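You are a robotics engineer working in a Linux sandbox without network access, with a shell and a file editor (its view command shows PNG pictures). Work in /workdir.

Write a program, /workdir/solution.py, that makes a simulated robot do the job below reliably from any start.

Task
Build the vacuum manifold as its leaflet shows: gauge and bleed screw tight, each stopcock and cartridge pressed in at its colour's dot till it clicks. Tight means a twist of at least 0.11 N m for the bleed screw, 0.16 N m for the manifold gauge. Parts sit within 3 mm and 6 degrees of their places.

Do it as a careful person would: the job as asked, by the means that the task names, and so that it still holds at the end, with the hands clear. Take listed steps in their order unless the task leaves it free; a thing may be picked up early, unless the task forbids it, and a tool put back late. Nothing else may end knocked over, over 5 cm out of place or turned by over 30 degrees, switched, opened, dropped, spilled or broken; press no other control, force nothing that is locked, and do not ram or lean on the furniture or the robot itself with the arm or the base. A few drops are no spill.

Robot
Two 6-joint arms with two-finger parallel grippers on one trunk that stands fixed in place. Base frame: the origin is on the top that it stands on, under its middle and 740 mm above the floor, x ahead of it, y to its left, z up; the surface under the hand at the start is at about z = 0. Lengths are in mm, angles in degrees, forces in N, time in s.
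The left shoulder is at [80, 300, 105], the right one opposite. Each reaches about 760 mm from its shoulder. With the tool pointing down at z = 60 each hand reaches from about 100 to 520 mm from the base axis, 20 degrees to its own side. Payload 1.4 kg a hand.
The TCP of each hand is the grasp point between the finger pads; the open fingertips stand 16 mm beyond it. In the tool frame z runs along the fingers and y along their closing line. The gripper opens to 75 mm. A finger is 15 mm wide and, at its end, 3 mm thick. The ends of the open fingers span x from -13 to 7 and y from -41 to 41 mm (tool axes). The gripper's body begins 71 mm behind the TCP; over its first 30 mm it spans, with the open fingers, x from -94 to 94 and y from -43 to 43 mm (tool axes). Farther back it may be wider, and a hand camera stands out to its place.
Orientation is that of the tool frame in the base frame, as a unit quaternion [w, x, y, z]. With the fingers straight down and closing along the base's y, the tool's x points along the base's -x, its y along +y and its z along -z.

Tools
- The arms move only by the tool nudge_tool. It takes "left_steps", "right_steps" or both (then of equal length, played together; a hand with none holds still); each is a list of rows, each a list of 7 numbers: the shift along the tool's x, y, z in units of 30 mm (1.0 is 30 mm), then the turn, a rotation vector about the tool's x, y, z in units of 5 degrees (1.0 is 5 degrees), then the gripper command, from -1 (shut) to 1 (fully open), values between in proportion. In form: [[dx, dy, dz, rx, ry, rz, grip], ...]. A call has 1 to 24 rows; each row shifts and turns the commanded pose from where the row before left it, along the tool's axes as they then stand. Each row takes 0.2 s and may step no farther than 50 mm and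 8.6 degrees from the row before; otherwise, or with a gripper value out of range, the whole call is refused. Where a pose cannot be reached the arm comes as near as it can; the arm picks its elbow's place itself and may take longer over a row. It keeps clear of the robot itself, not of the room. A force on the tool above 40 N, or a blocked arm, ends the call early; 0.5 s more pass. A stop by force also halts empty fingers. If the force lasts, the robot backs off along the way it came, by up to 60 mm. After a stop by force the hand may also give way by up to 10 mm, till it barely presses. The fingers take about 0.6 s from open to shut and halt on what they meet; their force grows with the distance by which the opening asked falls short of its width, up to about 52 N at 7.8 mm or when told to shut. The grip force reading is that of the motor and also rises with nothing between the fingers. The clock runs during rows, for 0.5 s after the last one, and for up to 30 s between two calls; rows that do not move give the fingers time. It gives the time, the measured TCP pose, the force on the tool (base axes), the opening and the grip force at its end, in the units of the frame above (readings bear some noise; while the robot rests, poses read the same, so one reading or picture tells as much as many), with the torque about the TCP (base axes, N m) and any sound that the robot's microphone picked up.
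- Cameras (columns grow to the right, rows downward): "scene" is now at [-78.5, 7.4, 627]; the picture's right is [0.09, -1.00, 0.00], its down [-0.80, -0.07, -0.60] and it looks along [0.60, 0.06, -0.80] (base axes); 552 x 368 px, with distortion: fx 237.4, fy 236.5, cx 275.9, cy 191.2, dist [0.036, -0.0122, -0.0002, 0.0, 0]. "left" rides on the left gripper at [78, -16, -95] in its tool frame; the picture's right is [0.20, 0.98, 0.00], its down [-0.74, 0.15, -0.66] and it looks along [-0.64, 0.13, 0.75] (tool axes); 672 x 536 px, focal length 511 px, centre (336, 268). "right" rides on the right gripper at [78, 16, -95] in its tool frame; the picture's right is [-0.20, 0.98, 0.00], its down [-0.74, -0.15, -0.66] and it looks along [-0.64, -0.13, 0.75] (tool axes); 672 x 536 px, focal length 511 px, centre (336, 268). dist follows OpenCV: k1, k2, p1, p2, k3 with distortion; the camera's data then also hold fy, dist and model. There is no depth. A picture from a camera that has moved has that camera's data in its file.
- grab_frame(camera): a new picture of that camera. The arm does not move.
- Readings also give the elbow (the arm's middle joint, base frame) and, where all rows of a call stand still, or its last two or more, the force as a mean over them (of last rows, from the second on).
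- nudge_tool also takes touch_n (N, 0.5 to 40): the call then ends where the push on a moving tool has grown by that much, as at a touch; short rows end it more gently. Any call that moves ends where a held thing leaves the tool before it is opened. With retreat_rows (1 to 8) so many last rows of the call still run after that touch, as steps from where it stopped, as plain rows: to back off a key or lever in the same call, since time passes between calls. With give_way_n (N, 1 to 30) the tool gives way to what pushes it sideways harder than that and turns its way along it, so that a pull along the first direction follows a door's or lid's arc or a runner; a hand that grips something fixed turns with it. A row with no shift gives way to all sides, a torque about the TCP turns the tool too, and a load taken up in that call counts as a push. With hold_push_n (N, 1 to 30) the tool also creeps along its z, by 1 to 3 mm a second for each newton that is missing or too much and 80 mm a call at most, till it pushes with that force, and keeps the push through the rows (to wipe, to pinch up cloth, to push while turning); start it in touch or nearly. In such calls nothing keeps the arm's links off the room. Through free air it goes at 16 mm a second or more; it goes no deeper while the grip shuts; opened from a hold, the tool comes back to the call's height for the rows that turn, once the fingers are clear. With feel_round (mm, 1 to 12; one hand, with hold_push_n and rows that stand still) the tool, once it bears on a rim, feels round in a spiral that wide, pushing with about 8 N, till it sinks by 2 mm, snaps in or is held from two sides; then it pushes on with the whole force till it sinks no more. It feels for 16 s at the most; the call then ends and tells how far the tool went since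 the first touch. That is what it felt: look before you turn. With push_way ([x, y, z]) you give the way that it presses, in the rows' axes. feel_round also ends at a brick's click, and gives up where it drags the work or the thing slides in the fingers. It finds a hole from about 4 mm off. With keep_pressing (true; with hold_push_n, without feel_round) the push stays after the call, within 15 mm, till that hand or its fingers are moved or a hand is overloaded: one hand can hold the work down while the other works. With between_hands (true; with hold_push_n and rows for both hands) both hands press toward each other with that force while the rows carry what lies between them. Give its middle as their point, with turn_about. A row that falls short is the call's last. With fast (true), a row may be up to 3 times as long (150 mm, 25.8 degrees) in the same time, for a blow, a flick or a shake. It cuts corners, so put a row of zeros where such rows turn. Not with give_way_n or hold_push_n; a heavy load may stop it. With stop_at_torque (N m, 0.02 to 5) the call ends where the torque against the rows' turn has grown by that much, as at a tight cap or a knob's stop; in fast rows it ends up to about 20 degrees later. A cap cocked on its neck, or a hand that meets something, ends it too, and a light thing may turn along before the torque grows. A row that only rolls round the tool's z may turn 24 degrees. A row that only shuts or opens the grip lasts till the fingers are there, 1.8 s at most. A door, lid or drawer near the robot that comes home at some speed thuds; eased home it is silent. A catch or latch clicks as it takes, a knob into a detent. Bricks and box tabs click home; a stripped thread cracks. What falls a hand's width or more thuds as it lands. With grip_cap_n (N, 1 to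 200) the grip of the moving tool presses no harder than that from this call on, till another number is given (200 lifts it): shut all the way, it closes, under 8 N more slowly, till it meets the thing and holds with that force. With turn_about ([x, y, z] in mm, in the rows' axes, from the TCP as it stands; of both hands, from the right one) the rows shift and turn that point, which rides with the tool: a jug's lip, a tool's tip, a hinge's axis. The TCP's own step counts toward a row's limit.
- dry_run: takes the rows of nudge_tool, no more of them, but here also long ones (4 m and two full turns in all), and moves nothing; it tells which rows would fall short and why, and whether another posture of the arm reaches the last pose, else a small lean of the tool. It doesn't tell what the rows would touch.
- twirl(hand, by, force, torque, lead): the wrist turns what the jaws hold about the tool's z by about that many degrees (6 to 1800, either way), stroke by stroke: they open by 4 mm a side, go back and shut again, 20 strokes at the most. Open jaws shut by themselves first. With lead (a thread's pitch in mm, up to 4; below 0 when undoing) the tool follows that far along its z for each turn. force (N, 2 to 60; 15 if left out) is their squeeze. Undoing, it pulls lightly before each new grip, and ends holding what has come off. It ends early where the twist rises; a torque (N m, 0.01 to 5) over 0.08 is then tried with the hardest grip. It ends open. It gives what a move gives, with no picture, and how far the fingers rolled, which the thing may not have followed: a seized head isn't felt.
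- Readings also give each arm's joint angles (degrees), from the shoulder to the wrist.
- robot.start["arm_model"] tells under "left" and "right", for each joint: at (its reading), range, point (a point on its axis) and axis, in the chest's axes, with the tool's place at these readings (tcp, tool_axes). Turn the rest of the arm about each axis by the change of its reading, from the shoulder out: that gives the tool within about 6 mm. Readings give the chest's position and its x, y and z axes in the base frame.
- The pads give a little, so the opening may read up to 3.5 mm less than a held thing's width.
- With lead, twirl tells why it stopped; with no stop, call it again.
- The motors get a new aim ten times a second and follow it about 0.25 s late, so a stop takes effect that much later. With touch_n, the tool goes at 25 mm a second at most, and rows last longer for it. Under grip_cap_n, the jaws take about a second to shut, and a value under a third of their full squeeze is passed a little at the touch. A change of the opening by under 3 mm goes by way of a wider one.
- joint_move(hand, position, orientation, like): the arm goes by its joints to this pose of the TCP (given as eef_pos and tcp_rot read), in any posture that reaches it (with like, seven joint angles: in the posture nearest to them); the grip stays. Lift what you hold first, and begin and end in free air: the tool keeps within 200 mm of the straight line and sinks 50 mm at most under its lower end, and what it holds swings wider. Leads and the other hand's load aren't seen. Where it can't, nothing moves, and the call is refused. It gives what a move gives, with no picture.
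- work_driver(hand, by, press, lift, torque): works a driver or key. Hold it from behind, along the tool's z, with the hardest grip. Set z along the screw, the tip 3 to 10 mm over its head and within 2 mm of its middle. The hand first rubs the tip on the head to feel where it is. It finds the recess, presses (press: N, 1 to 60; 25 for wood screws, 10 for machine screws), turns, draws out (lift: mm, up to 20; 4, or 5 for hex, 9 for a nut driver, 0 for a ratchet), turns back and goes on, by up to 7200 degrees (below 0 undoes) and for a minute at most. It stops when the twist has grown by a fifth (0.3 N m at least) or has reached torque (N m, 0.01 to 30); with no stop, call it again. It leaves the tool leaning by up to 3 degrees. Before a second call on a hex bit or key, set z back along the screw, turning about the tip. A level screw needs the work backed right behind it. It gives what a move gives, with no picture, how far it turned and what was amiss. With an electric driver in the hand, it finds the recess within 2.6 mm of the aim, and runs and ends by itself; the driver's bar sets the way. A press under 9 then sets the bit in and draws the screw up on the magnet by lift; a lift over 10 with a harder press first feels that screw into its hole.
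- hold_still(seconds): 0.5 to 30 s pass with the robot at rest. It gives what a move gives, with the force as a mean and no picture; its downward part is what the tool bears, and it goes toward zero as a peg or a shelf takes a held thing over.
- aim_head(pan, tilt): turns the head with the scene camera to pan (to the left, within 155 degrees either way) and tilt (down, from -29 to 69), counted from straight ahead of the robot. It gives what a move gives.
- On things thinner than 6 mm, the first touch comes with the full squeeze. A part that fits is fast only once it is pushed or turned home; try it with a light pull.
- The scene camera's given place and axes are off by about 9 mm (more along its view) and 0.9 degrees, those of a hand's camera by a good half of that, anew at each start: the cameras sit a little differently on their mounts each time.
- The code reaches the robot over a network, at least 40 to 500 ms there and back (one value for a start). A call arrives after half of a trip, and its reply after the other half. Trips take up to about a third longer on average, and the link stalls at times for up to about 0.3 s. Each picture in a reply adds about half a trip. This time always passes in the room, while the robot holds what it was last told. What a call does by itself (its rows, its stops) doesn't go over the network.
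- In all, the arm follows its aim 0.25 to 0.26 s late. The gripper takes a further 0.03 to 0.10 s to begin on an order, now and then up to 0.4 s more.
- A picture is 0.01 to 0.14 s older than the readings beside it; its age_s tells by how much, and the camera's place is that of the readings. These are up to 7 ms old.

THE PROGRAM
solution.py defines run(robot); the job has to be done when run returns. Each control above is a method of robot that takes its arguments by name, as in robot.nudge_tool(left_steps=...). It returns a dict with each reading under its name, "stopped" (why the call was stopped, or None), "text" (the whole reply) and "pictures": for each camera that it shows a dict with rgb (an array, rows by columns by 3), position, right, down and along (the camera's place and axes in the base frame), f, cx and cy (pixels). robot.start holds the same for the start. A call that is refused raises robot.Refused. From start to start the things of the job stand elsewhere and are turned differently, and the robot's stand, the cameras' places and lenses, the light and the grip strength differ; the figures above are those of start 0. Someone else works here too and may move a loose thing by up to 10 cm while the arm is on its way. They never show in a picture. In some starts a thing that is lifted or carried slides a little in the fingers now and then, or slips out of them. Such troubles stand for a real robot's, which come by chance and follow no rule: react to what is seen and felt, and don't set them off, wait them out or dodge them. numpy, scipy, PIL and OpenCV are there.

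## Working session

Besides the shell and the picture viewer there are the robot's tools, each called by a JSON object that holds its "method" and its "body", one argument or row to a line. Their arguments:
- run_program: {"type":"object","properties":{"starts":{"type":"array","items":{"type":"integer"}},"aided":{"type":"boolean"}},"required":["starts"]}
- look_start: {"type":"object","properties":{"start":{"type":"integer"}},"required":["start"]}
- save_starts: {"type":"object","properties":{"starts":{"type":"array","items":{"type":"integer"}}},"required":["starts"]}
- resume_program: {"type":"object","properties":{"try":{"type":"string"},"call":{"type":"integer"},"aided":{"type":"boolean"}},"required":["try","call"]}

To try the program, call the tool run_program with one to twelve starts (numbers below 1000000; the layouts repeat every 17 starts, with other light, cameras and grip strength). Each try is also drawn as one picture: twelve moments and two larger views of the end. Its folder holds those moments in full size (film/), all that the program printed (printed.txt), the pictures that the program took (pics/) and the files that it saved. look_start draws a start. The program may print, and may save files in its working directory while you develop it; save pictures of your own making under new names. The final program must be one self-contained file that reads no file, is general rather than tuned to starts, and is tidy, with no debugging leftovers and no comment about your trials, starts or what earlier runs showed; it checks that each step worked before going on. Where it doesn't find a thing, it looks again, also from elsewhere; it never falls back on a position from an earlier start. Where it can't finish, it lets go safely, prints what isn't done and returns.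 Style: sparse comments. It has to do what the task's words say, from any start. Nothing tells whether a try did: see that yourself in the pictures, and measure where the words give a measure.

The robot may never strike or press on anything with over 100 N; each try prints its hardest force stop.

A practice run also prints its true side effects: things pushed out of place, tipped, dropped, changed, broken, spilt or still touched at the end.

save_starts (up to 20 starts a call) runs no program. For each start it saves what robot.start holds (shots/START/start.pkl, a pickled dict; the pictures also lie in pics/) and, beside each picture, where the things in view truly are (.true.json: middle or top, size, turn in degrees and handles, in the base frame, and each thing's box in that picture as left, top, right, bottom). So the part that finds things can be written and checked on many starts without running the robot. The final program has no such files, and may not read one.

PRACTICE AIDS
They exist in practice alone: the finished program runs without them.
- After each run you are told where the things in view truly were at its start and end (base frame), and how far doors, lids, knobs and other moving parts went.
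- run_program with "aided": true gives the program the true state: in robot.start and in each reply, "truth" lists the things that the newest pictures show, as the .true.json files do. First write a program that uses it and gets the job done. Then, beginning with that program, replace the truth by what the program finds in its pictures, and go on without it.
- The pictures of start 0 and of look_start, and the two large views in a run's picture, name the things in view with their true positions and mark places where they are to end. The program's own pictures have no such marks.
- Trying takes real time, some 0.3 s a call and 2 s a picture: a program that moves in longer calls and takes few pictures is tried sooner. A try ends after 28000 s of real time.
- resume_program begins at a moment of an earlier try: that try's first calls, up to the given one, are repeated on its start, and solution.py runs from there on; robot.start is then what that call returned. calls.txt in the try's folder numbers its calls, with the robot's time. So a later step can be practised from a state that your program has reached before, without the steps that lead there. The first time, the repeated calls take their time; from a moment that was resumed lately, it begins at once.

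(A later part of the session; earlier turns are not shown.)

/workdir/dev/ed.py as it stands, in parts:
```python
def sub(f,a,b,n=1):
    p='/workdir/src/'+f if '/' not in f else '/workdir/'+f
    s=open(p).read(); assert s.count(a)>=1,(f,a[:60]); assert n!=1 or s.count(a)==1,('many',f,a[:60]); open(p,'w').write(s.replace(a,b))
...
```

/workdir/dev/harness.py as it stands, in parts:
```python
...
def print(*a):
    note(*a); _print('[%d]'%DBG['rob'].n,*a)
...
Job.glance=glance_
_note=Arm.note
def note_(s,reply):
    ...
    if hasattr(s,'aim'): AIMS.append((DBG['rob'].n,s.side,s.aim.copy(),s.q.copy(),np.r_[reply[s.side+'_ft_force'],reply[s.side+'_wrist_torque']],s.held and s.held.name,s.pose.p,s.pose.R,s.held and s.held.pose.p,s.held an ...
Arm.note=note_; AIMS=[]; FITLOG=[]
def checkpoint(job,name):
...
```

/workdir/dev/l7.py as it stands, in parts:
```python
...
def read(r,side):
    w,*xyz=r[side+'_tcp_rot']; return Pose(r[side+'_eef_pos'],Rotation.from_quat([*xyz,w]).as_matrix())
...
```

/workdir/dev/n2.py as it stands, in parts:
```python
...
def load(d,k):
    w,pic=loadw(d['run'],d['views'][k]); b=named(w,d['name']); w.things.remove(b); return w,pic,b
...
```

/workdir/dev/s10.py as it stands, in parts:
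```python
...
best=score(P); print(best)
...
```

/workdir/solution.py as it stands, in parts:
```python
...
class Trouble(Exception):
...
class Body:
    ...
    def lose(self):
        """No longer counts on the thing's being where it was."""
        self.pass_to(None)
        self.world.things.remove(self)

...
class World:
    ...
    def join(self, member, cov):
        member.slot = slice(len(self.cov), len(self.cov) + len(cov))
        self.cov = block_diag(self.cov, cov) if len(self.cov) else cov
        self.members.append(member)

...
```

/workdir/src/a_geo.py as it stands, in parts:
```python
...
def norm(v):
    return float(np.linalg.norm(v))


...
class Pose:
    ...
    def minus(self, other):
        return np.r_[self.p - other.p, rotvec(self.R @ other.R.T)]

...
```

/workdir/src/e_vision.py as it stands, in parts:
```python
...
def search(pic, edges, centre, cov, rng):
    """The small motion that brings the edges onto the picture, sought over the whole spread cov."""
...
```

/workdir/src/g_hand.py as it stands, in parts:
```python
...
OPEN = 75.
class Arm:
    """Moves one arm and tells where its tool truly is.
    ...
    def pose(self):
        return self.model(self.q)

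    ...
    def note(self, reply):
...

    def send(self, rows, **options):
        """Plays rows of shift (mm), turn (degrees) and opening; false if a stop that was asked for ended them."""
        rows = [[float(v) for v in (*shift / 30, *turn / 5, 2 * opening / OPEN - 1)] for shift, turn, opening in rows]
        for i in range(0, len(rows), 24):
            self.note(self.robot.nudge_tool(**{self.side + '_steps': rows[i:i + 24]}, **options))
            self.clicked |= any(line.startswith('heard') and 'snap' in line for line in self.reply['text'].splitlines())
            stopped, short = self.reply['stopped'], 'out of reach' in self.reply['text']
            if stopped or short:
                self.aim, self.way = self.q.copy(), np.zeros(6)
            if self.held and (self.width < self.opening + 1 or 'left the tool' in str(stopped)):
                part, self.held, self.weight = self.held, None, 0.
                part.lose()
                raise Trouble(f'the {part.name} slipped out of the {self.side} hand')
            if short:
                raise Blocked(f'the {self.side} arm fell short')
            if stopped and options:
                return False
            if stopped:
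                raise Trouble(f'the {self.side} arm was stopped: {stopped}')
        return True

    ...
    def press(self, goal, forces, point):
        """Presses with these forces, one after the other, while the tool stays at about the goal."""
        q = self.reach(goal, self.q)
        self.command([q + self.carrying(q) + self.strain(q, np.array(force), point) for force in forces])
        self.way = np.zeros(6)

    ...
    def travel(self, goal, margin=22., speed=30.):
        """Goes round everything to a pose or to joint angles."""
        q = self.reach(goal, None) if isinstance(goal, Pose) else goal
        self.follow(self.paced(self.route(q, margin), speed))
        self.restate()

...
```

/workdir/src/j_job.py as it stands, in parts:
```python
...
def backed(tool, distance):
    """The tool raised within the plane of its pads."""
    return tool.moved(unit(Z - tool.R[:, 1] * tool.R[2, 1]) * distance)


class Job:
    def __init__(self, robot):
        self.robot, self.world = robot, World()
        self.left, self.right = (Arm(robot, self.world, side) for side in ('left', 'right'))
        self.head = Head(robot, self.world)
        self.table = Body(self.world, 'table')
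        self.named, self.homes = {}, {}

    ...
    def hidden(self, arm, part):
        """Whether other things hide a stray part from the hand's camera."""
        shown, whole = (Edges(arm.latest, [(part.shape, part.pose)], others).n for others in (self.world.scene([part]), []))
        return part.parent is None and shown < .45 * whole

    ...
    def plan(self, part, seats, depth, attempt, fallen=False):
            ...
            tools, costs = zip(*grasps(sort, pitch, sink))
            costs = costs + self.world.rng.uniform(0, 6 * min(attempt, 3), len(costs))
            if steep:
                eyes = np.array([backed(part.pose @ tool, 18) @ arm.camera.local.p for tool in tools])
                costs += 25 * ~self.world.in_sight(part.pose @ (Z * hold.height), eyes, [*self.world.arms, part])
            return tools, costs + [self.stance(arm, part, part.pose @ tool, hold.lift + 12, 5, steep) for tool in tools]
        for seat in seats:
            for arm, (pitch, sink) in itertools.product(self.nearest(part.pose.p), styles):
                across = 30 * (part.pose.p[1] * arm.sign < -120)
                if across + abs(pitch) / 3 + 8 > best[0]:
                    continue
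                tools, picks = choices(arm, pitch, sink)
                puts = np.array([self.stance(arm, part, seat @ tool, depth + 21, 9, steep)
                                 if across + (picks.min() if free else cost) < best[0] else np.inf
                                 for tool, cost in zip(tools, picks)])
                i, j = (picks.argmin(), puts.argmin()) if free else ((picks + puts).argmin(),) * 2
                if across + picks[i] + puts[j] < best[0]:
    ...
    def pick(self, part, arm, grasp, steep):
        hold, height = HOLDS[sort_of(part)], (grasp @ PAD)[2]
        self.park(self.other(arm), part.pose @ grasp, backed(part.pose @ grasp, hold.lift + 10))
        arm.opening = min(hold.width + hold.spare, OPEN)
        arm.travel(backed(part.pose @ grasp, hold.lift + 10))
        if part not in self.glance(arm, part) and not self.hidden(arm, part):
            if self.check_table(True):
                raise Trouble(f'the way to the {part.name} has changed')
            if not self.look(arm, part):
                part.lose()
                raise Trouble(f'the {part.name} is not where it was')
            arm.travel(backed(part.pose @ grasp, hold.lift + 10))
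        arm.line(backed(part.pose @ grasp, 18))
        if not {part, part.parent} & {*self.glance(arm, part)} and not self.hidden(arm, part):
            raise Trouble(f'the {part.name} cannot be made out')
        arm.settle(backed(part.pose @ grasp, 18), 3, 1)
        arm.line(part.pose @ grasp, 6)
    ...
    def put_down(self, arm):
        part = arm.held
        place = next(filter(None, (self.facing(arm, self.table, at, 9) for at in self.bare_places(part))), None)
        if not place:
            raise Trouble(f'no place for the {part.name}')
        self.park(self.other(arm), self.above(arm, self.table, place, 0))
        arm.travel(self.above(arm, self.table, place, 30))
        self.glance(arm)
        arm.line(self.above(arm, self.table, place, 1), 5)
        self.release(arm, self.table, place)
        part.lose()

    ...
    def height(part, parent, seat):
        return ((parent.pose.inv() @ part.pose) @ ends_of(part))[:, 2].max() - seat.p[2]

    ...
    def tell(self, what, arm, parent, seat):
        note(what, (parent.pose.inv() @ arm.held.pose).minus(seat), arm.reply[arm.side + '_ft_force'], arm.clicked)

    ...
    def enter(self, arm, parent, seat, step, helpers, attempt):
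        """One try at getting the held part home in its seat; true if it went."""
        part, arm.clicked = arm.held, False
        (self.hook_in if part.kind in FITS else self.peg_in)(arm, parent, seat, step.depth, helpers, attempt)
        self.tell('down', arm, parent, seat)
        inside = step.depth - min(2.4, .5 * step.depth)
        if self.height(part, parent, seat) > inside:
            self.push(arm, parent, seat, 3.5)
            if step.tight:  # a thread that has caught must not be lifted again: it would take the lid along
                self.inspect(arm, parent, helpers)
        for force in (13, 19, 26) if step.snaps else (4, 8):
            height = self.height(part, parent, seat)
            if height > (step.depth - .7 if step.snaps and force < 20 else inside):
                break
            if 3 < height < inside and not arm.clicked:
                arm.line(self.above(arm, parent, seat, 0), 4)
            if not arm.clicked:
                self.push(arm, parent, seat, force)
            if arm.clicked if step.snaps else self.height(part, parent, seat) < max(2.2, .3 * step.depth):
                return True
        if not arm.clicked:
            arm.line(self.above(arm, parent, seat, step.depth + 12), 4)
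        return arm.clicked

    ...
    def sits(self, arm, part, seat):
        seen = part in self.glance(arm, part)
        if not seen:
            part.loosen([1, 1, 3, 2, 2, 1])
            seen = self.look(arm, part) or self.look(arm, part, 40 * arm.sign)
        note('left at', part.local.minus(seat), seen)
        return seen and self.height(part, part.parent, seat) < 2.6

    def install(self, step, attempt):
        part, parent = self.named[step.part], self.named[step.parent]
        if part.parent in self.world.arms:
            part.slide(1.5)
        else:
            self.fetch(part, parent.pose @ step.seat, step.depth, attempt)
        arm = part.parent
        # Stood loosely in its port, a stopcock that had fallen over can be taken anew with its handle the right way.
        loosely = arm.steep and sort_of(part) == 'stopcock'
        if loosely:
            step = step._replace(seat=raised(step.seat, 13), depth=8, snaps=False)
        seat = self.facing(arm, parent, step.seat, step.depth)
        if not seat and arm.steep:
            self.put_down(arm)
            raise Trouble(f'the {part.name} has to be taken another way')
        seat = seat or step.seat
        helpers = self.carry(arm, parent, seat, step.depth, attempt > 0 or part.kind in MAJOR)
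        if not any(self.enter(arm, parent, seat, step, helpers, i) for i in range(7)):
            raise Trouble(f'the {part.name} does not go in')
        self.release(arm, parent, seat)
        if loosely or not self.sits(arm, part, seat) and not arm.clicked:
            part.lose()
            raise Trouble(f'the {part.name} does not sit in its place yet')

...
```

View /workdir/v/a.png

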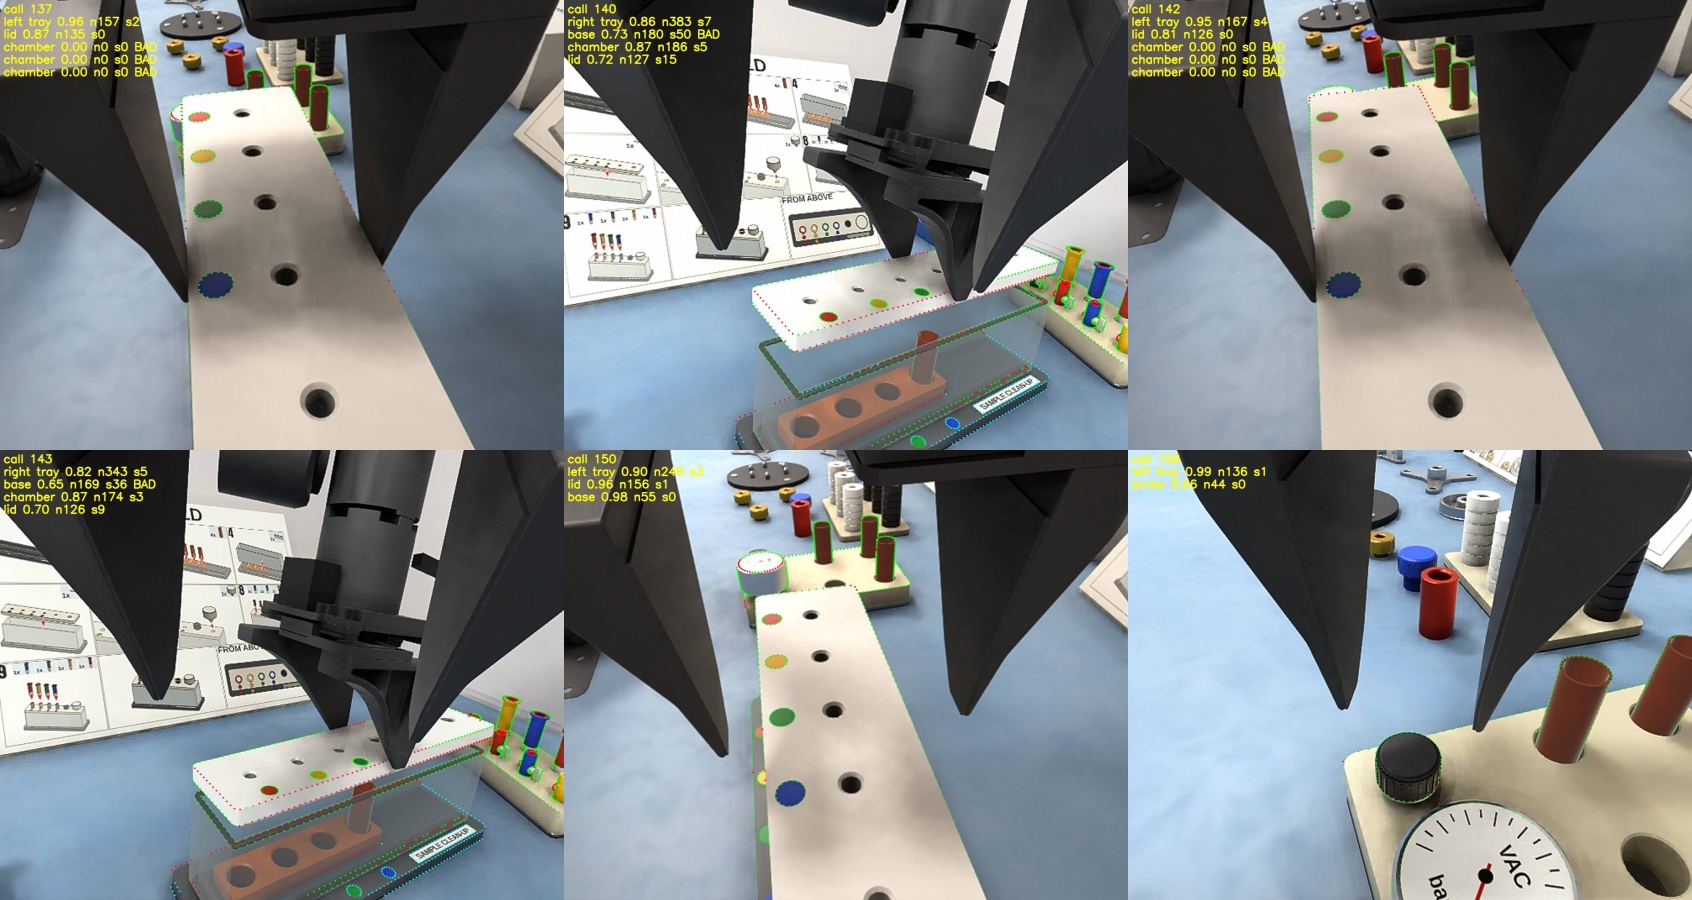

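```bash
cd /workdir; cat > dev/tr.py <<'E'
import sys,pickle,glob
import numpy as np
r=glob.glob('/workdir/runs/'+sys.argv[1])[0]
log=pickle.load(open(r+'/log.pkl','rb'))[0]
names=sys.argv[2].split(',')
a,b=int(sys.argv[3]),int(sys.argv[4])
last={}
for n,name,k,rep in log:
    if not a<=n<=b: continue
    for t in rep.get('truth') or []:
        if any(x in t['name'] for x in names):
            v={k:v for k,v in t.items() if k not in('name','box','size','handles','boxes') and not k.startswith('box')}
            s=str(v)
            if last.get(t['name'])!=s: print(n,t['name'],s[:200]); last[t['name']]=s
E
python dev/tr.py 023_start87 lid 100 450 | head -40; sed -n 150,200p runs/023_start87/notes.txt | grep -v "stops so far"
```

```text
100 manifold lid {'centre': [367.0, 80.0, 9.0], 'yaw': -85.0, 'tilt': 0, 'foot_top_z': [0.0, 17.0]}
132 manifold lid {'centre': [366.0, 79.0, 9.0], 'yaw': -85.0, 'tilt': 0, 'foot_top_z': [0.0, 17.0]}
133 manifold lid {'centre': [366.0, 79.0, 36.0], 'yaw': -85.0, 'tilt': 0, 'foot_top_z': [27.0, 45.0]}
135 manifold lid {'centre': [262.0, 25.0, 115.0], 'yaw': -91.0, 'tilt': 0, 'foot_top_z': [106.0, 124.0]}
138 manifold lid {'centre': [263.0, 26.0, 115.0], 'yaw': -91.0, 'tilt': 0, 'foot_top_z': [106.0, 124.0]}
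139 manifold lid {'centre': [263.0, 27.0, 115.0], 'yaw': -91.0, 'tilt': 0, 'foot_top_z': [106.0, 124.0]}
141 manifold lid {'centre': [258.0, 25.0, 100.0], 'yaw': -91.0, 'tilt': 4, 'foot_top_z': [89.0, 111.0]}
144 manifold lid {'centre': [261.0, 24.0, 87.0], 'yaw': -91.0, 'tilt': 1, 'foot_top_z': [78.0, 96.0]}
145 manifold lid {'centre': [261.0, 24.0, 87.0], 'yaw': -91.0, 'tilt': 0, 'foot_top_z': [78.0, 95.0]}
177 manifold lid {'centre': [261.0, 23.0, 87.0], 'yaw': -91.0, 'tilt': 1, 'foot_top_z': [78.0, 96.0]}
178 manifold lid {'centre': [261.0, 24.0, 87.0], 'yaw': -91.0, 'tilt': 1, 'foot_top_z': [78.0, 96.0]}
180 manifold lid {'centre': [261.0, 23.0, 87.0], 'yaw': -91.0, 'tilt': 0, 'foot_top_z': [78.0, 95.0]}
205 manifold lid {'centre': [261.0, 24.0, 87.0], 'yaw': -91.0, 'tilt': 0, 'foot_top_z': [78.0, 95.0]}
206 manifold lid {'centre': [261.0, 24.0, 87.0], 'yaw': -91.0, 'tilt': 1, 'foot_top_z': [78.0, 96.0]}
208 manifold lid {'centre': [261.0, 24.0, 87.0], 'yaw': -91.0, 'tilt': 0, 'foot_top_z': [78.0, 95.0]}
331 manifold lid {'centre': [258.0, 23.0, 99.0], 'yaw': -90.0, 'tilt': 6, 'foot_top_z': [78.0, 119.0]}
334 manifold lid {'centre': [258.0, 23.0, 99.0], 'yaw': -90.0, 'tilt': 6, 'foot_top_z': [78.0, 120.0]}
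335 manifold lid {'centre': [258.0, 23.0, 100.0], 'yaw': -89.0, 'tilt': 6, 'foot_top_z': [78.0, 121.0]}
336 manifold lid {'centre': [257.0, 23.0, 100.0], 'yaw': -89.0, 'tilt': 6, 'foot_top_z': [78.0, 122.0]}
342 manifold lid {'centre': [255.0, 21.0, 114.0], 'yaw': -88.0, 'tilt': 13, 'foot_top_z': [78.0, 149.0]}
343 manifold lid {'centre': [255.0, 21.0, 114.0], 'yaw': -88.0, 'tilt': 13, 'foot_top_z': [78.0, 150.0]}
346 manifold lid {'centre': [260.0, 23.0, 87.0], 'yaw': -91.0, 'tilt': 0, 'foot_top_z': [78.0, 95.0]}
365 manifold lid {'centre': [257.0, 23.0, 100.0], 'yaw': -89.0, 'tilt': 6, 'foot_top_z': [78.0, 122.0]}
368 manifold lid {'centre': [254.0, 21.0, 113.0], 'yaw': -88.0, 'tilt': 12, 'foot_top_z': [78.0, 147.0]}
370 manifold lid {'centre': [260.0, 25.0, 87.0], 'yaw': -91.0, 'tilt': 0, 'foot_top_z': [78.0, 95.0]}
388 manifold lid {'centre': [260.0, 24.0, 87.0], 'yaw': -91.0, 'tilt': 0, 'foot_top_z': [78.0, 95.0]}
390 manifold lid {'centre': [258.0, 23.0, 99.0], 'yaw': -90.0, 'tilt': 6, 'foot_top_z': [78.0, 120.0]}
393 manifold lid {'centre': [260.0, 52.0, 91.0], 'yaw': -90.0, 'tilt': 2, 'foot_top_z': [78.0, 103.0]}
441 manifold lid {'centre': [260.0, 51.0, 91.0], 'yaw': -90.0, 'tilt': 2, 'foot_top_z': [78.0, 103.0]}
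  [367] route 145 -15.9
  [367] no clear way for the right arm; trying again
  [370] <nudge_tool> heard: pop
  [372] route 31 2.5
  [375] pic 375 yellow stopcock 0.00 n0 s0 BAD; yellow stopcock 0.00 n0 s0 BAD; yellow stopcock 0.00 n0 s0 BAD
  [378] pic 378 yellow stopcock 0.11 n10 s22 BAD
  [382] pic 382 right tray 0.32 n103 s2 BAD; yellow stopcock 0.17 n25 s2 BAD
  [382] hover [ 0.9 -0.5 11.  -1.1 -0.2 -0.3] [-1.1, -0.4, 1.3] False
  [384] hover [ 0.6 -0.8  7.3 -0.9 -0.2 -0. ] [-0.1, -0.1, 0.2] False
  [386] hover [ 0.3 -0.6  8.4 -0.8 -0.2 -0.2] [1.8, -0.3, -0.3] False
  [387] down [ 0.6 -0.8  3.   0.3 -0.4  0.2] [0.4, -0.1, 0.9] False
  [388] <nudge_tool> heard: snap
  [388] <nudge_tool> stopped in row 6 (right hand): the arm was blocked; the commanded pose is now the measured one
  [388] the right arm was stopped: stopped in row 6 (right hand): the arm was blocked; the commanded pose is now the measured one; trying again
  [392] route 95 -1.4
  [393] <nudge_tool> heard: pop
```

```bash
cd /workdir; for s in 83 85; do echo "#### $s"; grep -v "stops so far\|BAD\|route\|hover\|pressed\|down\|before grip\|in hand" runs/023_start$s/notes.txt | cut -c1-170 | head -44; done; python dev/tr.py 023_start83 lid,chamber 90 260 | cut -c1-150
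```

```text
#### 83
== insert call 39 519s cpu 106
  [40] plan right cost 10 [ 3.  -0.  25.5] [ 0.  0. -1.] False
  [65] left at [ 0.4 -0.1  0.1  0.1 -0.   0.1] True
== vial 1 call 65 605s cpu 116
  [66] plan left cost 9 [-0. -3. 49.] [ 0.  0. -1.] False
  [94] left at [ 0.3 -0.1  0.1 -0.3 -0.2  0. ] True
== chamber call 94 708s cpu 126
  [95] plan right cost 22 [ 5.6 -0.  71.5] [-0.3  0.  -0.9] False
  [107] <nudge_tool> stopped in row 8 (right hand): the held thing left the tool; the commanded pose is now the measured one
  [107] the chamber slipped out of the right hand; trying again
  [119] examined 0.69 0.87 [456.5  31.9  45.3] 0.0 True
  [120] FOUND [456.  32.  36.] 0 true ([458.0, 30.0, 37.0], 0)
  [120] plan left cost 24 [-5.6  0.  71.5] [ 0.3  0.  -0.9] False
  [132] <nudge_tool> heard: thud
  [132] INDUCED chamber [350.  59. 166.] 10/21
  [133] the chamber slipped out of the left hand; trying again
  [145] examined 0.91 0.93 [351.5  51.3  62.8] 0.2 True
  [146] FOUND [351.  51.  54.] 0 true ([353.0, 49.0, 54.0], 0)
  [146] plan right cost 27 [ 6.1 -0.  71. ] [-0.4  0.  -0.9] False
  [174] left at [-0.2  0.1  0.1 -0.2 -0.   0.2] True
== lid call 174 1125s cpu 210
  [175] plan left cost 24 [-4.1  0.  25.5] [ 0.1  0.  -1. ] False
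  [190] <nudge_tool> stopped in row 9 (left hand): the held thing left the tool; the commanded pose is now the measured one
  [190] the lid slipped out of the left hand; trying again
  [202] examined 0.63 0.50 [359.9  61.6   4.2] 0.2 True
  [221] examined 0.73 0.49 [359.9  61.9   3.9] 1.0 True
  [243] examined 0.77 0.05 [274.1 179.6  74.4] 21.9 True
  [252] examined 1.00 0.48 [359.6  62.1   4.1] 2.7 True
  [322] examined 0.60 0.49 [359.8  62.    4.1] 0.2 True
  [333] examined 0.78 0.40 [323.6  42.   59.7] 18.2 True
  [351] examined 0.90 0.65 [359.5  62.4   3.7] 0.0 True
  [402] examined 0.67 0.06 [ 354.9 -265.5   34.6] 26.8 True
  [428] examined 0.68 0.55 [359.9  62.3   3.8] 0.5 True
  [441] examined 0.97 0.64 [359.7  62.3   3.5] 0.4 True
  [515] the lid is nowhere to be seen
  [516] NOTFOUND [276.  66. 141.] 6 true ([361.0, 59.0, 9.0], 180)
  [516] Traceback (most recent call last):
  File "solution.py", line 2245, in run
    try: job.do(step)
         ~~~~~~^^^^^^
  File "solution.py", line 2096, in do
    raise Trouble(f'the {step.part} could not be fitted')
<run_path>.Trouble: the lid could not be fitted

#### 85
== insert call 42 540s cpu 109
  [43] plan left cost 12 [-3.   0.  25.5] [ 0.  0. -1.] False
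  [49] the insert has been moved by 60 mm
  [49] the way to the insert has changed; trying again
  [50] plan left cost 13 [-3.   0.  25.5] [ 0.  0. -1.] False
  [75] left at [-0.8  0.2  0.3  0.1  0.1 -0.2] True
== vial 1 call 75 671s cpu 133
  [76] plan left cost 12 [-1.1 -3.9 48.5] [ 0.   0.1 -1. ] False
  [102] left at [ 0.1  0.5 -0.4 -0.2 -0.2 -0. ] True
== chamber call 102 767s cpu 142
  [103] plan left cost 29 [-5.6  0.  71.5] [ 0.3  0.  -0.9] False
  [116] INDUCED chamber [505.  89.   7.] 1/14
  [117] the chamber slipped out of the left hand; trying again
  [130] examined 0.91 0.88 [497.7  88.1  46. ] 0.1 True
  [131] FOUND [498.  88.  37.] 0 true ([497.0, 88.0, 37.0], 0)
  [131] plan left cost 26 [-5.6  0.  71.5] [ 0.3  0.  -0.9] False
  [142] <nudge_tool> stopped in row 10 (left hand): the held thing left the tool; the commanded pose is now the measured one
  [142] the chamber slipped out of the left hand; trying again
  [154] examined 0.86 0.92 [505.1  62.4  45.8] 0.1 True
  [155] FOUND [505.  62.  37.] 0 true ([504.0, 62.0, 37.0], 0)
  [155] plan left cost 29 [-6.6  0.  70.4] [ 0.5  0.  -0.9] False
  [182] left at [-0.4 -0.1  0.1  0.1 -0.  -0. ] True
== lid call 182 1179s cpu 230
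  [183] plan left cost 20 [-5.1  0.  24.9] [ 0.3  0.  -1. ] False
  [211] left at [-0.5  0.  -0.1  0.  -0.1 -0.1] True
== screw call 211 1300s cpu 244
  [212] plan left cost 20 [-5.4 -1.4 28. ] [ 0.3  0.1 -0.9] False
  [225] INDUCED screw [279. 185.  91.] 5/18
  [226] the screw slipped out of the left hand; trying again
  [241] examined 0.73 0.94 [254.6 207.9  32.2] 51.1 True
  [242] FOUND [254. 206.  30.] 51 true ([253.0, 205.0, 31.0], 56)
  [242] plan left cost 53 [-10.2   2.7  25.4] [ 0.6 -0.2 -0.7] True
  [281] left at [ 0.1  0.   1.2  0.9 -1.2 -0. ] True
== gauge call 281 1676s cpu 305
  [282] plan left cost 23 [-0.  -6.6 38.4] [ 0.   0.5 -0.9] False
  [320] left at [ 0.4  0.4  0.2  0.2 -0.3 -0. ] True
== blue stopcock call 320 1822s cpu 316
  [321] plan right cost 23 [-0.  -5.6 45.5] [ 0.   0.3 -0.9] False
  [335] <nudge_tool> heard: thud
  [335] INDUCED blue stopcock [343. -97. 139.] 10/14
  [336] the blue stopcock slipped out of the right hand; trying again
  [372] examined 0.95 0.94 [560.1 -13.2   6.5] 91.8 True
  [373] FOUND [562.  -8.   7.] 92 true ([565.0, -10.0, 6.0], 90)
  [373] no grasp for the blue stopcock; trying again
90 manifold chamber {'centre': [457.0, 30.0, 37.0], 'yaw': -96.0, 'tilt': 0, 'foot_top_z': [0.0, 74.0]}
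90 manifold lid {'centre': [354.0, 21.0, 9.0], 'yaw': -89.0, 'tilt': 0, 'foot_top_z': [0.0, 17.0]}
106 manifold chamber {'centre': [456.0, 30.0, 37.0], 'yaw': -96.0, 'tilt': 0, 'foot_top_z': [0.0, 74.0]}
107 manifold chamber {'centre': [458.0, 30.0, 37.0], 'yaw': -96.0, 'tilt': 0, 'foot_top_z': [0.0, 74.0]}
128 manifold chamber {'centre': [457.0, 30.0, 37.0], 'yaw': -96.0, 'tilt': 0, 'foot_top_z': [0.0, 74.0]}
129 manifold chamber {'centre': [456.0, 32.0, 55.0], 'yaw': -96.0, 'tilt': 1, 'foot_top_z': [17.0, 93.0]}
131 manifold chamber {'centre': [345.0, 57.0, 196.0], 'yaw': -85.0, 'tilt': 13, 'foot_top_z': [146.0, 246.0]}
132 manifold chamber {'centre': [353.0, 49.0, 54.0], 'yaw': -73.0, 'tilt': 0, 'foot_top_z': [17.0, 91.0]}
132 manifold lid {'centre': [345.0, 19.0, 9.0], 'yaw': -89.0, 'tilt': 0, 'foot_top_z': [0.0, 17.0]}
158 manifold chamber {'centre': [353.0, 49.0, 71.0], 'yaw': -73.0, 'tilt': 0, 'foot_top_z': [34.0, 108.0]}
160 manifold chamber {'centre': [259.0, 25.0, 75.0], 'yaw': -91.0, 'tilt': 0, 'foot_top_z': [38.0, 112.0]}
161 manifold chamber {'centre': [259.0, 25.0, 74.0], 'yaw': -90.0, 'tilt': 0, 'foot_top_z': [37.0, 112.0]}
163 manifold chamber {'centre': [259.0, 25.0, 74.0], 'yaw': -90.0, 'tilt': 0, 'foot_top_z': [36.0, 112.0]}
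164 manifold chamber {'centre': [259.0, 25.0, 74.0], 'yaw': -90.0, 'tilt': 0, 'foot_top_z': [36.0, 111.0]}
166 manifold chamber {'centre': [265.0, 21.0, 62.0], 'yaw': -90.0, 'tilt': 4, 'foot_top_z': [21.0, 102.0]}
168 manifold chamber {'centre': [265.0, 21.0, 61.0], 'yaw': -90.0, 'tilt': 4, 'foot_top_z': [21.0, 102.0]}
169 manifold chamber {'centre': [259.0, 24.0, 48.0], 'yaw': -90.0, 'tilt': 0, 'foot_top_z': [11.0, 85.0]}
184 manifold lid {'centre': [345.0, 19.0, 9.0], 'yaw': -89.0, 'tilt': 1, 'foot_top_z': [0.0, 18.0]}
186 manifold lid {'centre': [345.0, 19.0, 9.0], 'yaw': -89.0, 'tilt': 2, 'foot_top_z': [0.0, 19.0]}
187 manifold lid {'centre': [348.0, 20.0, 9.0], 'yaw': -90.0, 'tilt': 0, 'foot_top_z': [0.0, 17.0]}
188 manifold lid {'centre': [343.0, 20.0, 30.0], 'yaw': -90.0, 'tilt': 1, 'foot_top_z': [21.0, 40.0]}
190 manifold lid {'centre': [361.0, 59.0, 9.0], 'yaw': -89.0, 'tilt': 180, 'foot_top_z': [0.0, 17.0]}
```

```bash
cd /workdir; grep -H "slipped out\|INDUCED" runs/0*/notes.txt | awk -F: '{print $1":"$2}' | python3 -c "
import sys,re
prev=''
for l in sys.stdin:
    if 'slipped' in l and 'INDUCED' not in prev: print(l.strip()[5:110])
    prev=l
"; ls runs | wc -l; ls runs | awk -F_ '{print $1}' | uniq -c | awk '{printf "%s:%s ",$2,$1}'
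```

```text
017_start15/notes.txt:    raise Dropped(f'the {self.held.name} slipped out of the {self.side} hand')
017_start15/notes.txt:  [217] ENDED Dropped('the lid slipped out of the left hand')
018_start13/notes.txt:  [100] gauge trouble the gauge slipped out of the left hand
019_start31/notes.txt:    raise Dropped(f'the {self.held.name} slipped out of the {self.side} hand')
019_start31/notes.txt:  [232] ENDED Dropped('the lid slipped out of the right hand')
020_start39/notes.txt:  [182] the chamber slipped out of the left hand; trying again
023_start83/notes.txt:  [107] the chamber slipped out of the right hand; trying again
023_start83/notes.txt:  [190] the lid slipped out of the left hand; trying again
023_start85/notes.txt:  [142] the chamber slipped out of the left hand; trying again
54
015:4 017:8 018:7 019:12 020:4 022:10 023:9 
```

```bash
cd /workdir; cat dev/ed.py dev/build.py dev/smoke.py; cat src/a_geo.py | head -30; grep -n "note(\|tell(" src/*.py | cut -c1-120; for s in 82 84 81; do echo "#### $s"; grep -v "stops so far\|BAD\|route\|hover\|pressed\|down\|before grip\|in hand" runs/023_start$s/notes.txt | cut -c1-150 | sed -n '/== screw/,/== gauge/p' | head -16; done
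```

```text
def sub(f,a,b,n=1):
    p='/workdir/src/'+f if '/' not in f else '/workdir/'+f
    s=open(p).read(); assert s.count(a)>=1,(f,a[:60]); assert n!=1 or s.count(a)==1,('many',f,a[:60]); open(p,'w').write(s.replace(a,b))
def cut(f,a,b,new):
    p='/workdir/src/'+f if '/' not in f else '/workdir/'+f
    s=open(p).read(); i=s.index(a); j=s.index(b,i+1) if b else len(s); open(p,'w').write(s[:i]+new+s[j:])
import sys,glob,os
o=dict(RESUME=None,FROM=None,UNTIL=None,SAVE=1,X=None)
o.update(a.split('=') for a in sys.argv[1:])
s=''.join(open(f).read() for f in sorted(glob.glob('/workdir/src/*.py')))
if o['RESUME']:
    r,c=o['RESUME'].split(':'); o['RESUME']=glob.glob(f'/workdir/runs/{r}/ck_{c}.pkl')[0]
    for l in open(os.path.dirname(o['RESUME'])+'/notes.txt'):
        if l.startswith('== '+c.replace('_',' ')): print(l)
s+='\n\n'+''.join(f'{k}={(int(v) if str(v).isdigit() else v)!r}\n' for k,v in o.items() if k!='X')+open('/workdir/dev/harness.py').read()
if o['X']: s+='\n'+open('/workdir/dev/'+o['X']).read()
open('/workdir/solution.py','w').write(s); compile(s,'s','exec')
"""runs the built solution.py against a stub that moves as told and shows stale pictures"""
import sys,os,pickle,runpy,numpy as np,shutil
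os.makedirs('/tmp/smoke',exist_ok=True); os.chdir('/tmp/smoke')
G=runpy.run_path('/workdir/solution.py'); G=G['run'].__globals__
from scipy.spatial.transform import Rotation as Ro
st=pickle.load(open('/workdir/shots/3/start.pkl','rb'))
class Stub:
    class Refused(Exception): pass
    def __init__(s):
        s.start=st; s.r={k:v for k,v in st.items() if k not in('arm_model',)}; s.r['text']=''; s.r['stopped']=None; s.n=0
        s.ch={a:G['Chain'](st,a) for a in('left','right')}; s.q={a:np.array(st[a+'_joint angles'])[G['JOINTS']] for a in s.ch}
    def grab_frame(s,camera): return s.r
    def aim_head(s,**k): return s.r
    def joint_move(s,**k): return s.r
    def nudge_tool(s,**k):
        s.n+=1
        if s.n>int(sys.argv[1]): raise SystemExit('smoke ok')
        a='left' if 'left_steps' in k else 'right'; c=s.ch[a]; p=c.forward(s.q[a])
        for r in k[a+'_steps']:
            p=p@G['Pose'](np.array(r[:3])*30,G['rot'](np.array(r[3:6])*5)); s.q[a]=c.inverse(p,s.q[a],0,0)[0]
        x,y,z,w=Ro.from_matrix(p.R).as_quat()
        s.r={**s.r,a+'_joint angles':list(np.insert(s.q[a],2,0)),a+'_eef_pos':list(p.p),a+'_tcp_rot':[w,x,y,z],a+'_gripper_width':(r[6]+1)*37.5}
        return s.r
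G['run'](Stub())
import contextlib
import copy
import itertools
from collections import namedtuple
from functools import lru_cache

import cv2
import numpy as np
from scipy.linalg import block_diag
from scipy.spatial import ConvexHull
from scipy.spatial.distance import cdist
from scipy.spatial.transform import Rotation

X, Y, Z = np.eye(3)
DEG = np.pi / 180


# ---------------------------------------------------------------- geometry

def unit(v):
    v = np.asarray(v, float)
    return v / np.maximum(np.linalg.norm(v, axis=-1, keepdims=True), 1e-12)


def norm(v):
    return float(np.linalg.norm(v))


def rot(v):
    """Rotation matrix of a rotation vector in degrees."""
src/g_hand.py:33:        self.note(robot.start)
src/g_hand.py:76:    def note(self, reply):
src/g_hand.py:138:            self.note(self.robot.nudge_tool(**{self.side + '_steps': rows[i:i + 24]}, **options))
src/g_hand.py:288:        note('route', i, best[0]) if i > 26 else 0
src/g_hand.py:304:            self.note(self.robot.joint_move(hand=self.side, position=pose.p.tolist(), orientation=[w, 
src/h_find.py:93:        note('mouth', unit(pic.pose.p - pose @ (Z * 55)) @ pose.R[:, 2] * 100, '%.3f' % norm(high - low
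src/j_job.py:270:                note('plan', best[1].side, 'cost %.0f' % best[0], best[2].p, best[2].R[:, 2], steep)
src/j_job.py:291:        note('before grip', (arm.pose.inv() @ part.pose).inv().minus(grasp))
src/j_job.py:307:        note('in hand', part.local.inv().minus(grasp), arm.width)
src/j_job.py:386:        self.tell('pressed %g' % force, arm, parent, seat)
src/j_job.py:388:    def tell(self, what, arm, parent, seat):
src/j_job.py:389:        note(what, (parent.pose.inv() @ arm.held.pose).minus(seat), arm.reply[arm.side + '_ft_force'], 
src/j_job.py:408:        self.tell('hover', arm, parent, seat @ first)
src/j_job.py:424:            self.tell('hover', arm, parent, target)
src/j_job.py:439:        self.tell('down', arm, parent, seat)
src/j_job.py:473:        note('left at', part.local.minus(seat), seen)
src/j_job.py:536:                note('hold', yielded, arm.reply[arm.side + '_wrist_torque'])
src/j_job.py:551:        note('wrench', arm.side, pitch, costs[arm, pitch])
src/j_job.py:559:            note('stroke', arm.width, arm.reply[arm.side + '_ft_force'], arm.reply[arm.side + '_wrist_t
src/j_job.py:564:                note('twist', free, arm.q[5], arm.aim[5], arm.reply[arm.side + '_wrist_torque'])
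src/j_job.py:638:        note('examined', '%.2f %.2f' % (fits[0][0], share), pose @ finder.middle, pose.tilt, apart)
#### 82
== screw call 172 987s cpu 159
  [173] plan left cost 21 [-5.4  1.4 28. ] [ 0.3 -0.1 -0.9] False
  [189] INDUCED screw [301.  72. 122.] 10/16
  [190] the screw slipped out of the left hand; trying again
  [205] examined 0.98 0.99 [302.7  69.5 110.5] 59.0 True
  [206] FOUND [304.  68. 109.] 59 true ([299.0, 73.0, 108.0], 0)
  [206] plan left cost 17 [ 4.8 -0.  28.5] [-0.2  0.  -1. ] True
  [219] the screw cannot be made out; trying again
  [223] plan left cost 19 [ 4.7  1.3 28.5] [-0.2 -0.1 -1. ] True
  [236] the screw cannot be made out; trying again
  [240] plan left cost 21 [ 4.8 -0.  28.5] [-0.2  0.  -1. ] True
  [253] the screw cannot be made out; trying again
  [257] plan left cost 19 [ 4.8 -0.  28.5] [-0.2  0.  -1. ] True
  [270] the screw cannot be made out; trying again
  [274] plan left cost 18 [ 4.2 -2.4 28.5] [-0.2  0.1 -1. ] True
  [287] the screw cannot be made out; trying again
#### 84
== screw call 230 1429s cpu 289
  [231] plan left cost 15 [ 3.8 -2.2 28.9] [-0.2  0.1 -1. ] False
  [246] INDUCED screw [266. 312.  49.] 3/18
  [247] the screw slipped out of the left hand; trying again
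  [270] examined 0.86 0.80 [184.2 354.5  15.4] 157.1 True
  [271] FOUND [183. 355.  18.] 157 true ([177.0, 355.0, 11.0], 90)
  [271] plan right cost 113 [-5.6 -9.7  8.2] [0.4 0.7 0.6] True
  [274] <nudge_tool> right hand out of reach, approached as far as the arm can: row 22 (row 22: the arm would meet the other arm; short by 28.0 mm and
  [274] the right arm fell short; trying again
  [283] plan right cost 113 [-5.6 -9.7  8.2] [0.4 0.7 0.6] True
  [284] <nudge_tool> right hand out of reach, approached as far as the arm can: row 21 (row 21: the arm would meet the other arm; short by 9.0 mm and 
  [284] the right arm fell short; trying again
  [293] plan right cost 121 [-5.6 -9.7  8.2] [0.4 0.7 0.6] True
  [294] <nudge_tool> right hand out of reach, approached as far as the arm can: row 22 (row 22: the arm would meet the other arm; short by 31.0 mm and
  [294] the right arm fell short; trying again
  [303] plan right cost 120 [-5.6 -9.7  8.2] [0.4 0.7 0.6] True
#### 81
== screw call 215 1215s cpu 222
  [216] plan left cost 16 [ 3.8 -2.2 28.9] [-0.2  0.1 -1. ] False
  [232] INDUCED screw [274. 275.  41.] 1/22
  [233] the screw slipped out of the left hand; trying again
  [249] examined 0.93 0.95 [234.6 300.6   3.2] 2.4 True
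  [250] FOUND [235. 301.   0.] 2 true ([234.0, 298.0, 13.0], 180)
  [250] plan left cost 47 [ 1.5 -2.6 29.5] [ 0.  0. -1.] False
  [250] no clear way for the left arm; trying again
  [256] plan left cost 51 [ 1.5 -2.6 29.5] [ 0.  0. -1.] False
  [290] left at [-3.8 -0.8 -8.1  1.9 -3.1  0. ] True
== gauge call 290 1572s cpu 282
```

```bash
cd /workdir; python3 - <<'E'
import glob,re,numpy as np,collections
D=collections.defaultdict(list)
for f in sorted(glob.glob('runs/02[0-3]*/notes.txt')):
    cur=None
    for l in open(f):
        if l.startswith('=='): cur=l[3:].split(' call')[0].split()[-1]; cur='vial' if cur.isdigit() else cur
        m=re.search(r'left at \[(.*)\] (\w+)',l)
        if m: D[cur].append([*map(float,m[1].split()),m[2]=='True'])
np.set_printoptions(precision=1,suppress=True,linewidth=200)
for k,v in D.items():
    v=np.array(v); lat=np.hypot(v[:,0],v[:,1]); tl=np.hypot(v[:,3],v[:,4])
    print(k,len(v),'seen',v[:,6].mean().round(2),'lat',np.sort(lat)[-3:],'z',np.sort(v[:,2])[[0,1,-2,-1]],'tilt',np.sort(tl)[-3:],'yaw',np.sort(abs(v[:,5]))[-3:])
E
```

```text
insert 23 seen 1.0 lat [0.9 1.  1. ] z [ 0.  -0.   0.4  0.5] tilt [0.2 0.2 0.3] yaw [0.2 0.2 0.3]
vial 52 seen 1.0 lat [0.9 1.1 1.2] z [-0.8 -0.7  0.7  1. ] tilt [0.6 0.7 0.8] yaw [0. 0. 0.]
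chamber 21 seen 1.0 lat [0.8 1.  1. ] z [-0.5 -0.4  0.3  0.3] tilt [0.6 1.1 1.3] yaw [0.2 0.2 0.3]
lid 20 seen 1.0 lat [0.5 0.5 0.7] z [-0.3 -0.2  0.1  0.2] tilt [0.2 0.6 0.6] yaw [0.1 0.2 0.2]
gauge 28 seen 1.0 lat [0.6 0.7 0.7] z [-0.6 -0.1  0.4  0.7] tilt [0.5 0.6 0.6] yaw [0. 0. 0.]
stopcock 44 seen 1.0 lat [0.6 0.7 1.1] z [-12.7  -0.2   0.4   0.4] tilt [0.4 0.4 0.9] yaw [1.6 1.6 5.4]
cartridge 42 seen 1.0 lat [0.6 0.6 0.7] z [-0.3 -0.2  0.6  0.6] tilt [0.6 0.7 1. ] yaw [0. 0. 0.]
screw 27 seen 1.0 lat [0.6 0.9 3.9] z [-8.1 -0.2  0.8  1.2] tilt [1.3 1.5 3.6] yaw [0. 0. 0.]
```

```bash
cd /workdir; cp -r src old/src_8pre; cat > /tmp/p1.py <<'E'
import sys; sys.path.insert(0,'/workdir/dev')
from ed import *
sub('g_hand.py','''    def send(self, rows, **options):
        """Plays rows of shift (mm), turn (degrees) and opening; false if a stop that was asked for ended them."""''',
'''    def send(self, rows, pressing=False, **options):
        """Plays rows of shift (mm), turn (degrees) and opening; false if a stop that was to be expected ended them."""''')
sub('g_hand.py','if stopped and options:','if stopped and (options or pressing):')
sub('g_hand.py','np.array(force), point) for force in forces])','np.array(force), point) for force in forces], pressing=True)')
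s=open('/workdir/src/g_hand.py').read()
s=s.replace('self.note(','self.take_in(').replace('def note(self','def take_in(self').replace("        note('route', i, best[0]) if i > 26 else 0\n","        note('route', i, best[0]) if i > 26 else 0\n")
open('/workdir/src/g_hand.py','w').write(s)
sub('dev/harness.py','_note=Arm.note','_note=Arm.take_in'); sub('dev/harness.py','Arm.note=note_','Arm.take_in=note_')
sub('j_job.py','''        if not any(self.enter(arm, parent, seat, step, helpers, i) for i in range(7)):
            raise Trouble(f'the {part.name} does not go in')
''','''        arm.clicked = False
        try:
            if not any(self.enter(arm, parent, seat, step, helpers, i) for i in range(7)):
                raise Trouble(f'the {part.name} does not go in')
        except Trouble:
            if not (arm.held and arm.clicked):  # what has clicked in must not be lifted again
                raise
''')
sub('j_job.py','''        part, arm.clicked = arm.held, False
        (self.hook_in''','''        part = arm.held
        (self.hook_in''')
sub('j_job.py','''        return seen and self.height(part, part.parent, seat) < 2.6''',
'''        off = part.local.minus(seat)
        return seen and abs(self.height(part, part.parent, seat)) < 2.6 and norm(off[:2]) < 2.5 and norm(off[3:]) < 6''')
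sub('j_job.py','''not self.hidden(arm, part):
            raise Trouble(f'the {part.name} cannot be made out')''','''not self.hidden(arm, part):
            if part.parent is None and part in self.homes:
                part.lose()
            raise Trouble(f'the {part.name} cannot be made out')''')
sub('j_job.py','''across = 30 * (part.pose.p[1] * arm.sign < -120)''','''across = 30 * (part.pose.p[1] * arm.sign < -120) + 40 * self.balked[part, arm]''')
sub('j_job.py','''        self.named, self.homes = {}, {}''','''        self.named, self.homes, self.balked = {}, {}, Counter()''')
sub('a_geo.py','from collections import namedtuple','from collections import Counter, namedtuple')
sub('j_job.py','''        arm.opening = min(hold.width + hold.spare, OPEN)
        arm.travel(backed(part.pose @ grasp, hold.lift + 10))
        if part not in''','''        arm.opening = min(hold.width + hold.spare, OPEN)
        self.balked[part, arm] += 1
        arm.travel(backed(part.pose @ grasp, hold.lift + 10))
        self.balked[part, arm] -= 1
        if part not in''')
E
python /tmp/p1.py; grep -n "note\b" dev/xe.py | head -3; grep -n "\.note" dev/xe.py dev/dry*.py dev/lib.py dev/s6.py
cat > dev/final.py <<'E'
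"""builds the clean solution"""
import glob,re,sys,ast
s=''.join(open(f).read() for f in sorted(glob.glob('/workdir/src/*.py')))
s=re.sub(r'    def tell\(self.*\n.*\n\n','',s)
s=re.sub(r'^ *(note|self\.tell)\(.*\n','',s,flags=re.M)
s=open('/workdir/dev/head.txt').read()+s
assert 'note(' not in s and 'tell(' not in s
compile(s,'s','exec')
open(sys.argv[1] if len(sys.argv)>1 else '/workdir/solution.py','w').write(s)
print(len(s.splitlines()),'lines, longest',max(map(len,s.splitlines())))
E
cat > dev/head.txt <<'E'
"""Builds the vacuum manifold in the order of its leaflet.

Edge models of the parts are fitted to the pictures. One Kalman filter holds the poses of the parts
together with the errors of the cameras and the arms, so that every picture corrects them all.
"""
E
python dev/final.py /tmp/final.py; python -m pyflakes /tmp/final.py 2>&1 | head; awk 'length>125' /tmp/final.py | wc -l
```

```text
6:        s.note(s.robot.nudge_tool(**{s.side+'_steps':[[0,0,0,0,0,0,min(1,2*(s.width+8)/75-1)]]*3}))
32:            note(traceback.format_exc()[-900:]); print('FAILED',repr(e))
dev/xe.py:6:        s.note(s.robot.nudge_tool(**{s.side+'_steps':[[0,0,0,0,0,0,min(1,2*(s.width+8)/75-1)]]*3}))
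dev/dry.py:5:lib.note=lambda *a: (out.append(a), print("     ",*a) if a[0]=="route" and os.environ.get("V") else 0)
2109 lines, longest 129
python3.13: No module named pyflakes
7
```

```bash
cd /workdir; sed -i 's/s\.note(s\.robot/s.take_in(s.robot/' dev/xe.py; cat > /tmp/q.py <<'E'
import sys,pickle,glob,numpy as np
for r,a,b,side,nm in (('023_start83',102,107,'right','chamber'),('023_start83',185,190,'left','lid'),('023_start85',138,142,'left','chamber'),('020_start39',178,182,'left','chamber'),('019_start31',228,232,'right','lid'),('017_start15',213,217,'left','lid'),('018_start13',96,100,'left','gauge')):
    log=pickle.load(open('/workdir/runs/'+r+'/log.pkl','rb'))[0]
    print(r,nm)
    for n,name,k,rep in log:
        if a<=n<=b and name!='joint_move':
            t=[(x['centre'],x['tilt']) for x in rep.get('truth') or [] if nm in x['name']]
            print(' ',n,name[:5],len(k.get(side+'_steps',[])),'t%.1f'%rep['t'],rep[side+'_eef_pos'],rep[side+'_gripper_width'],rep[side+'_gripper_force'],t,(rep['stopped'] or '')[:18])
E
python /tmp/q.py
```

```text
023_start83 chamberTraceback (most recent call last):
  File "/tmp/q.py", line 8, in <module>
    print(' ',n,name[:5],len(k.get(side+'_steps',[])),'t%.1f'%rep['t'],rep[side+'_eef_pos'],rep[side+'_gripper_width'],rep[side+'_gripper_force'],t,(rep['stopped'] or '')[:18])
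                                                              ~~~^^^^^
KeyError: 't'
```

```bash
cd /workdir; sed -i "s/'t%.1f'%rep\['t'\]/rep['text'][:9].strip()/" /tmp/q.py; python /tmp/q.py
```

```text
023_start83 chamberTraceback (most recent call last):
  File "/tmp/q.py", line 8, in <module>
    print(' ',n,name[:5],len(k.get(side+'_steps',[])),rep['text'][:9].strip(),rep[side+'_eef_pos'],rep[side+'_gripper_width'],rep[side+'_gripper_force'],t,(rep['stopped'] or '')[:18])
                                                                              ~~~^^^^^^^^^^^^^^^^^
KeyError: 'right_eef_pos'
```

```bash
cd /workdir; sed -i "s/name!='joint_move'/name=='nudge_tool'/" /tmp/q.py; python /tmp/q.py
```

```text
023_start83 chamber
  103 nudge 6 t: 229.9 [462.7, 44.1, 101.4] 75.2 0.0 [([457.0, 30.0, 37.0], 0)] 
  104 nudge 11 t: 232.9 [457.2, 47.5, 81.3] 75.2 0.1 [([457.0, 30.0, 37.0], 0)] 
  105 nudge 9 t: 235.4 [455.7, 47.5, 85.9] 75.2 0.1 [([457.0, 30.0, 37.0], 0)] 
  106 nudge 3 t: 236.9 [455.9, 47.1, 86.1] 57.8 51.7 [([456.0, 30.0, 37.0], 0)] 
  107 nudge 8 t: 239.2 [458.2, 48.3, 115.8] 0.0 40.5 [([458.0, 30.0, 37.0], 0)] stopped in row 8 (
023_start83 lid
  185 nudge 9 t: 445.1 [349.7, 17.8, 35.7] 74.9 0.1 [([345.0, 19.0, 9.0], 1)] 
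  186 nudge 9 t: 447.6 [349.7, 18.0, 35.6] 74.9 0.1 [([345.0, 19.0, 9.0], 2)] 
  187 nudge 3 t: 449.1 [345.4, 19.3, 31.7] 57.5 51.9 [([348.0, 20.0, 9.0], 0)] 
  188 nudge 7 t: 451.2 [342.1, 19.6, 55.5] 57.5 51.6 [([343.0, 20.0, 30.0], 1)] 
  190 nudge 15 t: 455.8 [275.2, 67.5, 164.5] 0.0 40.3 [([361.0, 59.0, 9.0], 180)] stopped in row 9 (
023_start85 chamber
  138 nudge 8 t: 335.9 [497.2, 83.9, 76.5] 75.0 0.1 [([497.0, 88.0, 37.0], 0)] 
  139 nudge 3 t: 337.5 [496.8, 84.1, 76.0] 57.8 52.0 [([497.0, 88.0, 37.0], 0)] 
  140 nudge 7 t: 339.7 [496.0, 83.8, 93.7] 57.8 52.4 [([496.0, 88.0, 55.0], 0)] 
  142 nudge 16 t: 345.2 [396.6, 5.0, 172.4] 0.0 39.6 [([504.0, 62.0, 37.0], 0)] stopped in row 10 
020_start39 chamber
  178 nudge 7 t: 441.9 [496.8, -27.3, 69.0] 75.2 0.0 [([498.0, -30.0, 37.0], 0)] 
  179 nudge 3 t: 443.6 [497.6, -27.3, 69.6] 57.5 58.2 [([496.0, -31.0, 37.0], 0)] 
  180 nudge 7 t: 445.8 [498.2, -26.3, 88.8] 57.5 58.4 [([496.0, -30.0, 57.0], 0)] 
  182 nudge 17 t: 451.7 [444.6, -25.4, 178.8] 0.1 31.4 [([498.0, -29.0, 37.0], 0)] stopped in row 8 (
019_start31 lid
  228 nudge 5 t: 493.7 [425.3, -57.5, 23.9] 75.1 0.1 [([427.0, -51.0, 9.0], 0)] 
  229 nudge 3 t: 495.2 [425.5, -57.4, 24.2] 57.6 58.1 [([427.0, -51.0, 9.0], 0)] 
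  230 nudge 7 t: 497.4 [425.3, -57.8, 47.1] 57.6 58.2 [([426.0, -51.0, 30.0], 0)] 
  232 nudge 14 t: 503.8 [299.9, -26.3, 136.0] 0.2 44.8 [([302.0, -17.0, 87.0], 0)] stopped in row 14 
017_start15 lid
  213 nudge 7 t: 427.1 [352.5, 23.9, 27.7] 74.9 0.0 [([354.0, 21.0, 9.0], 0)] 
  214 nudge 3 t: 428.5 [352.3, 23.8, 27.6] 57.8 52.3 [([354.0, 21.0, 9.0], 0)] 
  215 nudge 7 t: 430.5 [350.1, 25.0, 51.2] 57.8 51.8 [([352.0, 22.0, 31.0], 0)] 
  217 nudge 13 t: 434.6 [337.5, 16.5, 159.1] 0.1 38.7 [([359.0, 21.0, 9.0], 0)] stopped in row 7 (
018_start13 gauge
  96 nudge 7 t: 185.8 [258.5, 221.6, 54.0] 58.0 0.0 [([261.0, 221.0, 33.0], 0)] 
  97 nudge 3 t: 187.2 [258.0, 221.6, 53.5] 41.1 55.4 [([262.0, 223.0, 34.0], 1)] 
  98 nudge 7 t: 189.3 [257.3, 222.0, 75.5] 41.1 55.3 [([260.0, 223.0, 55.0], 1)] 
  100 nudge 5 t: 193.1 [286.6, 158.6, 113.2] 0.0 42.5 [([327.0, 146.0, 28.0], 124)] stopped in row 5 (
```

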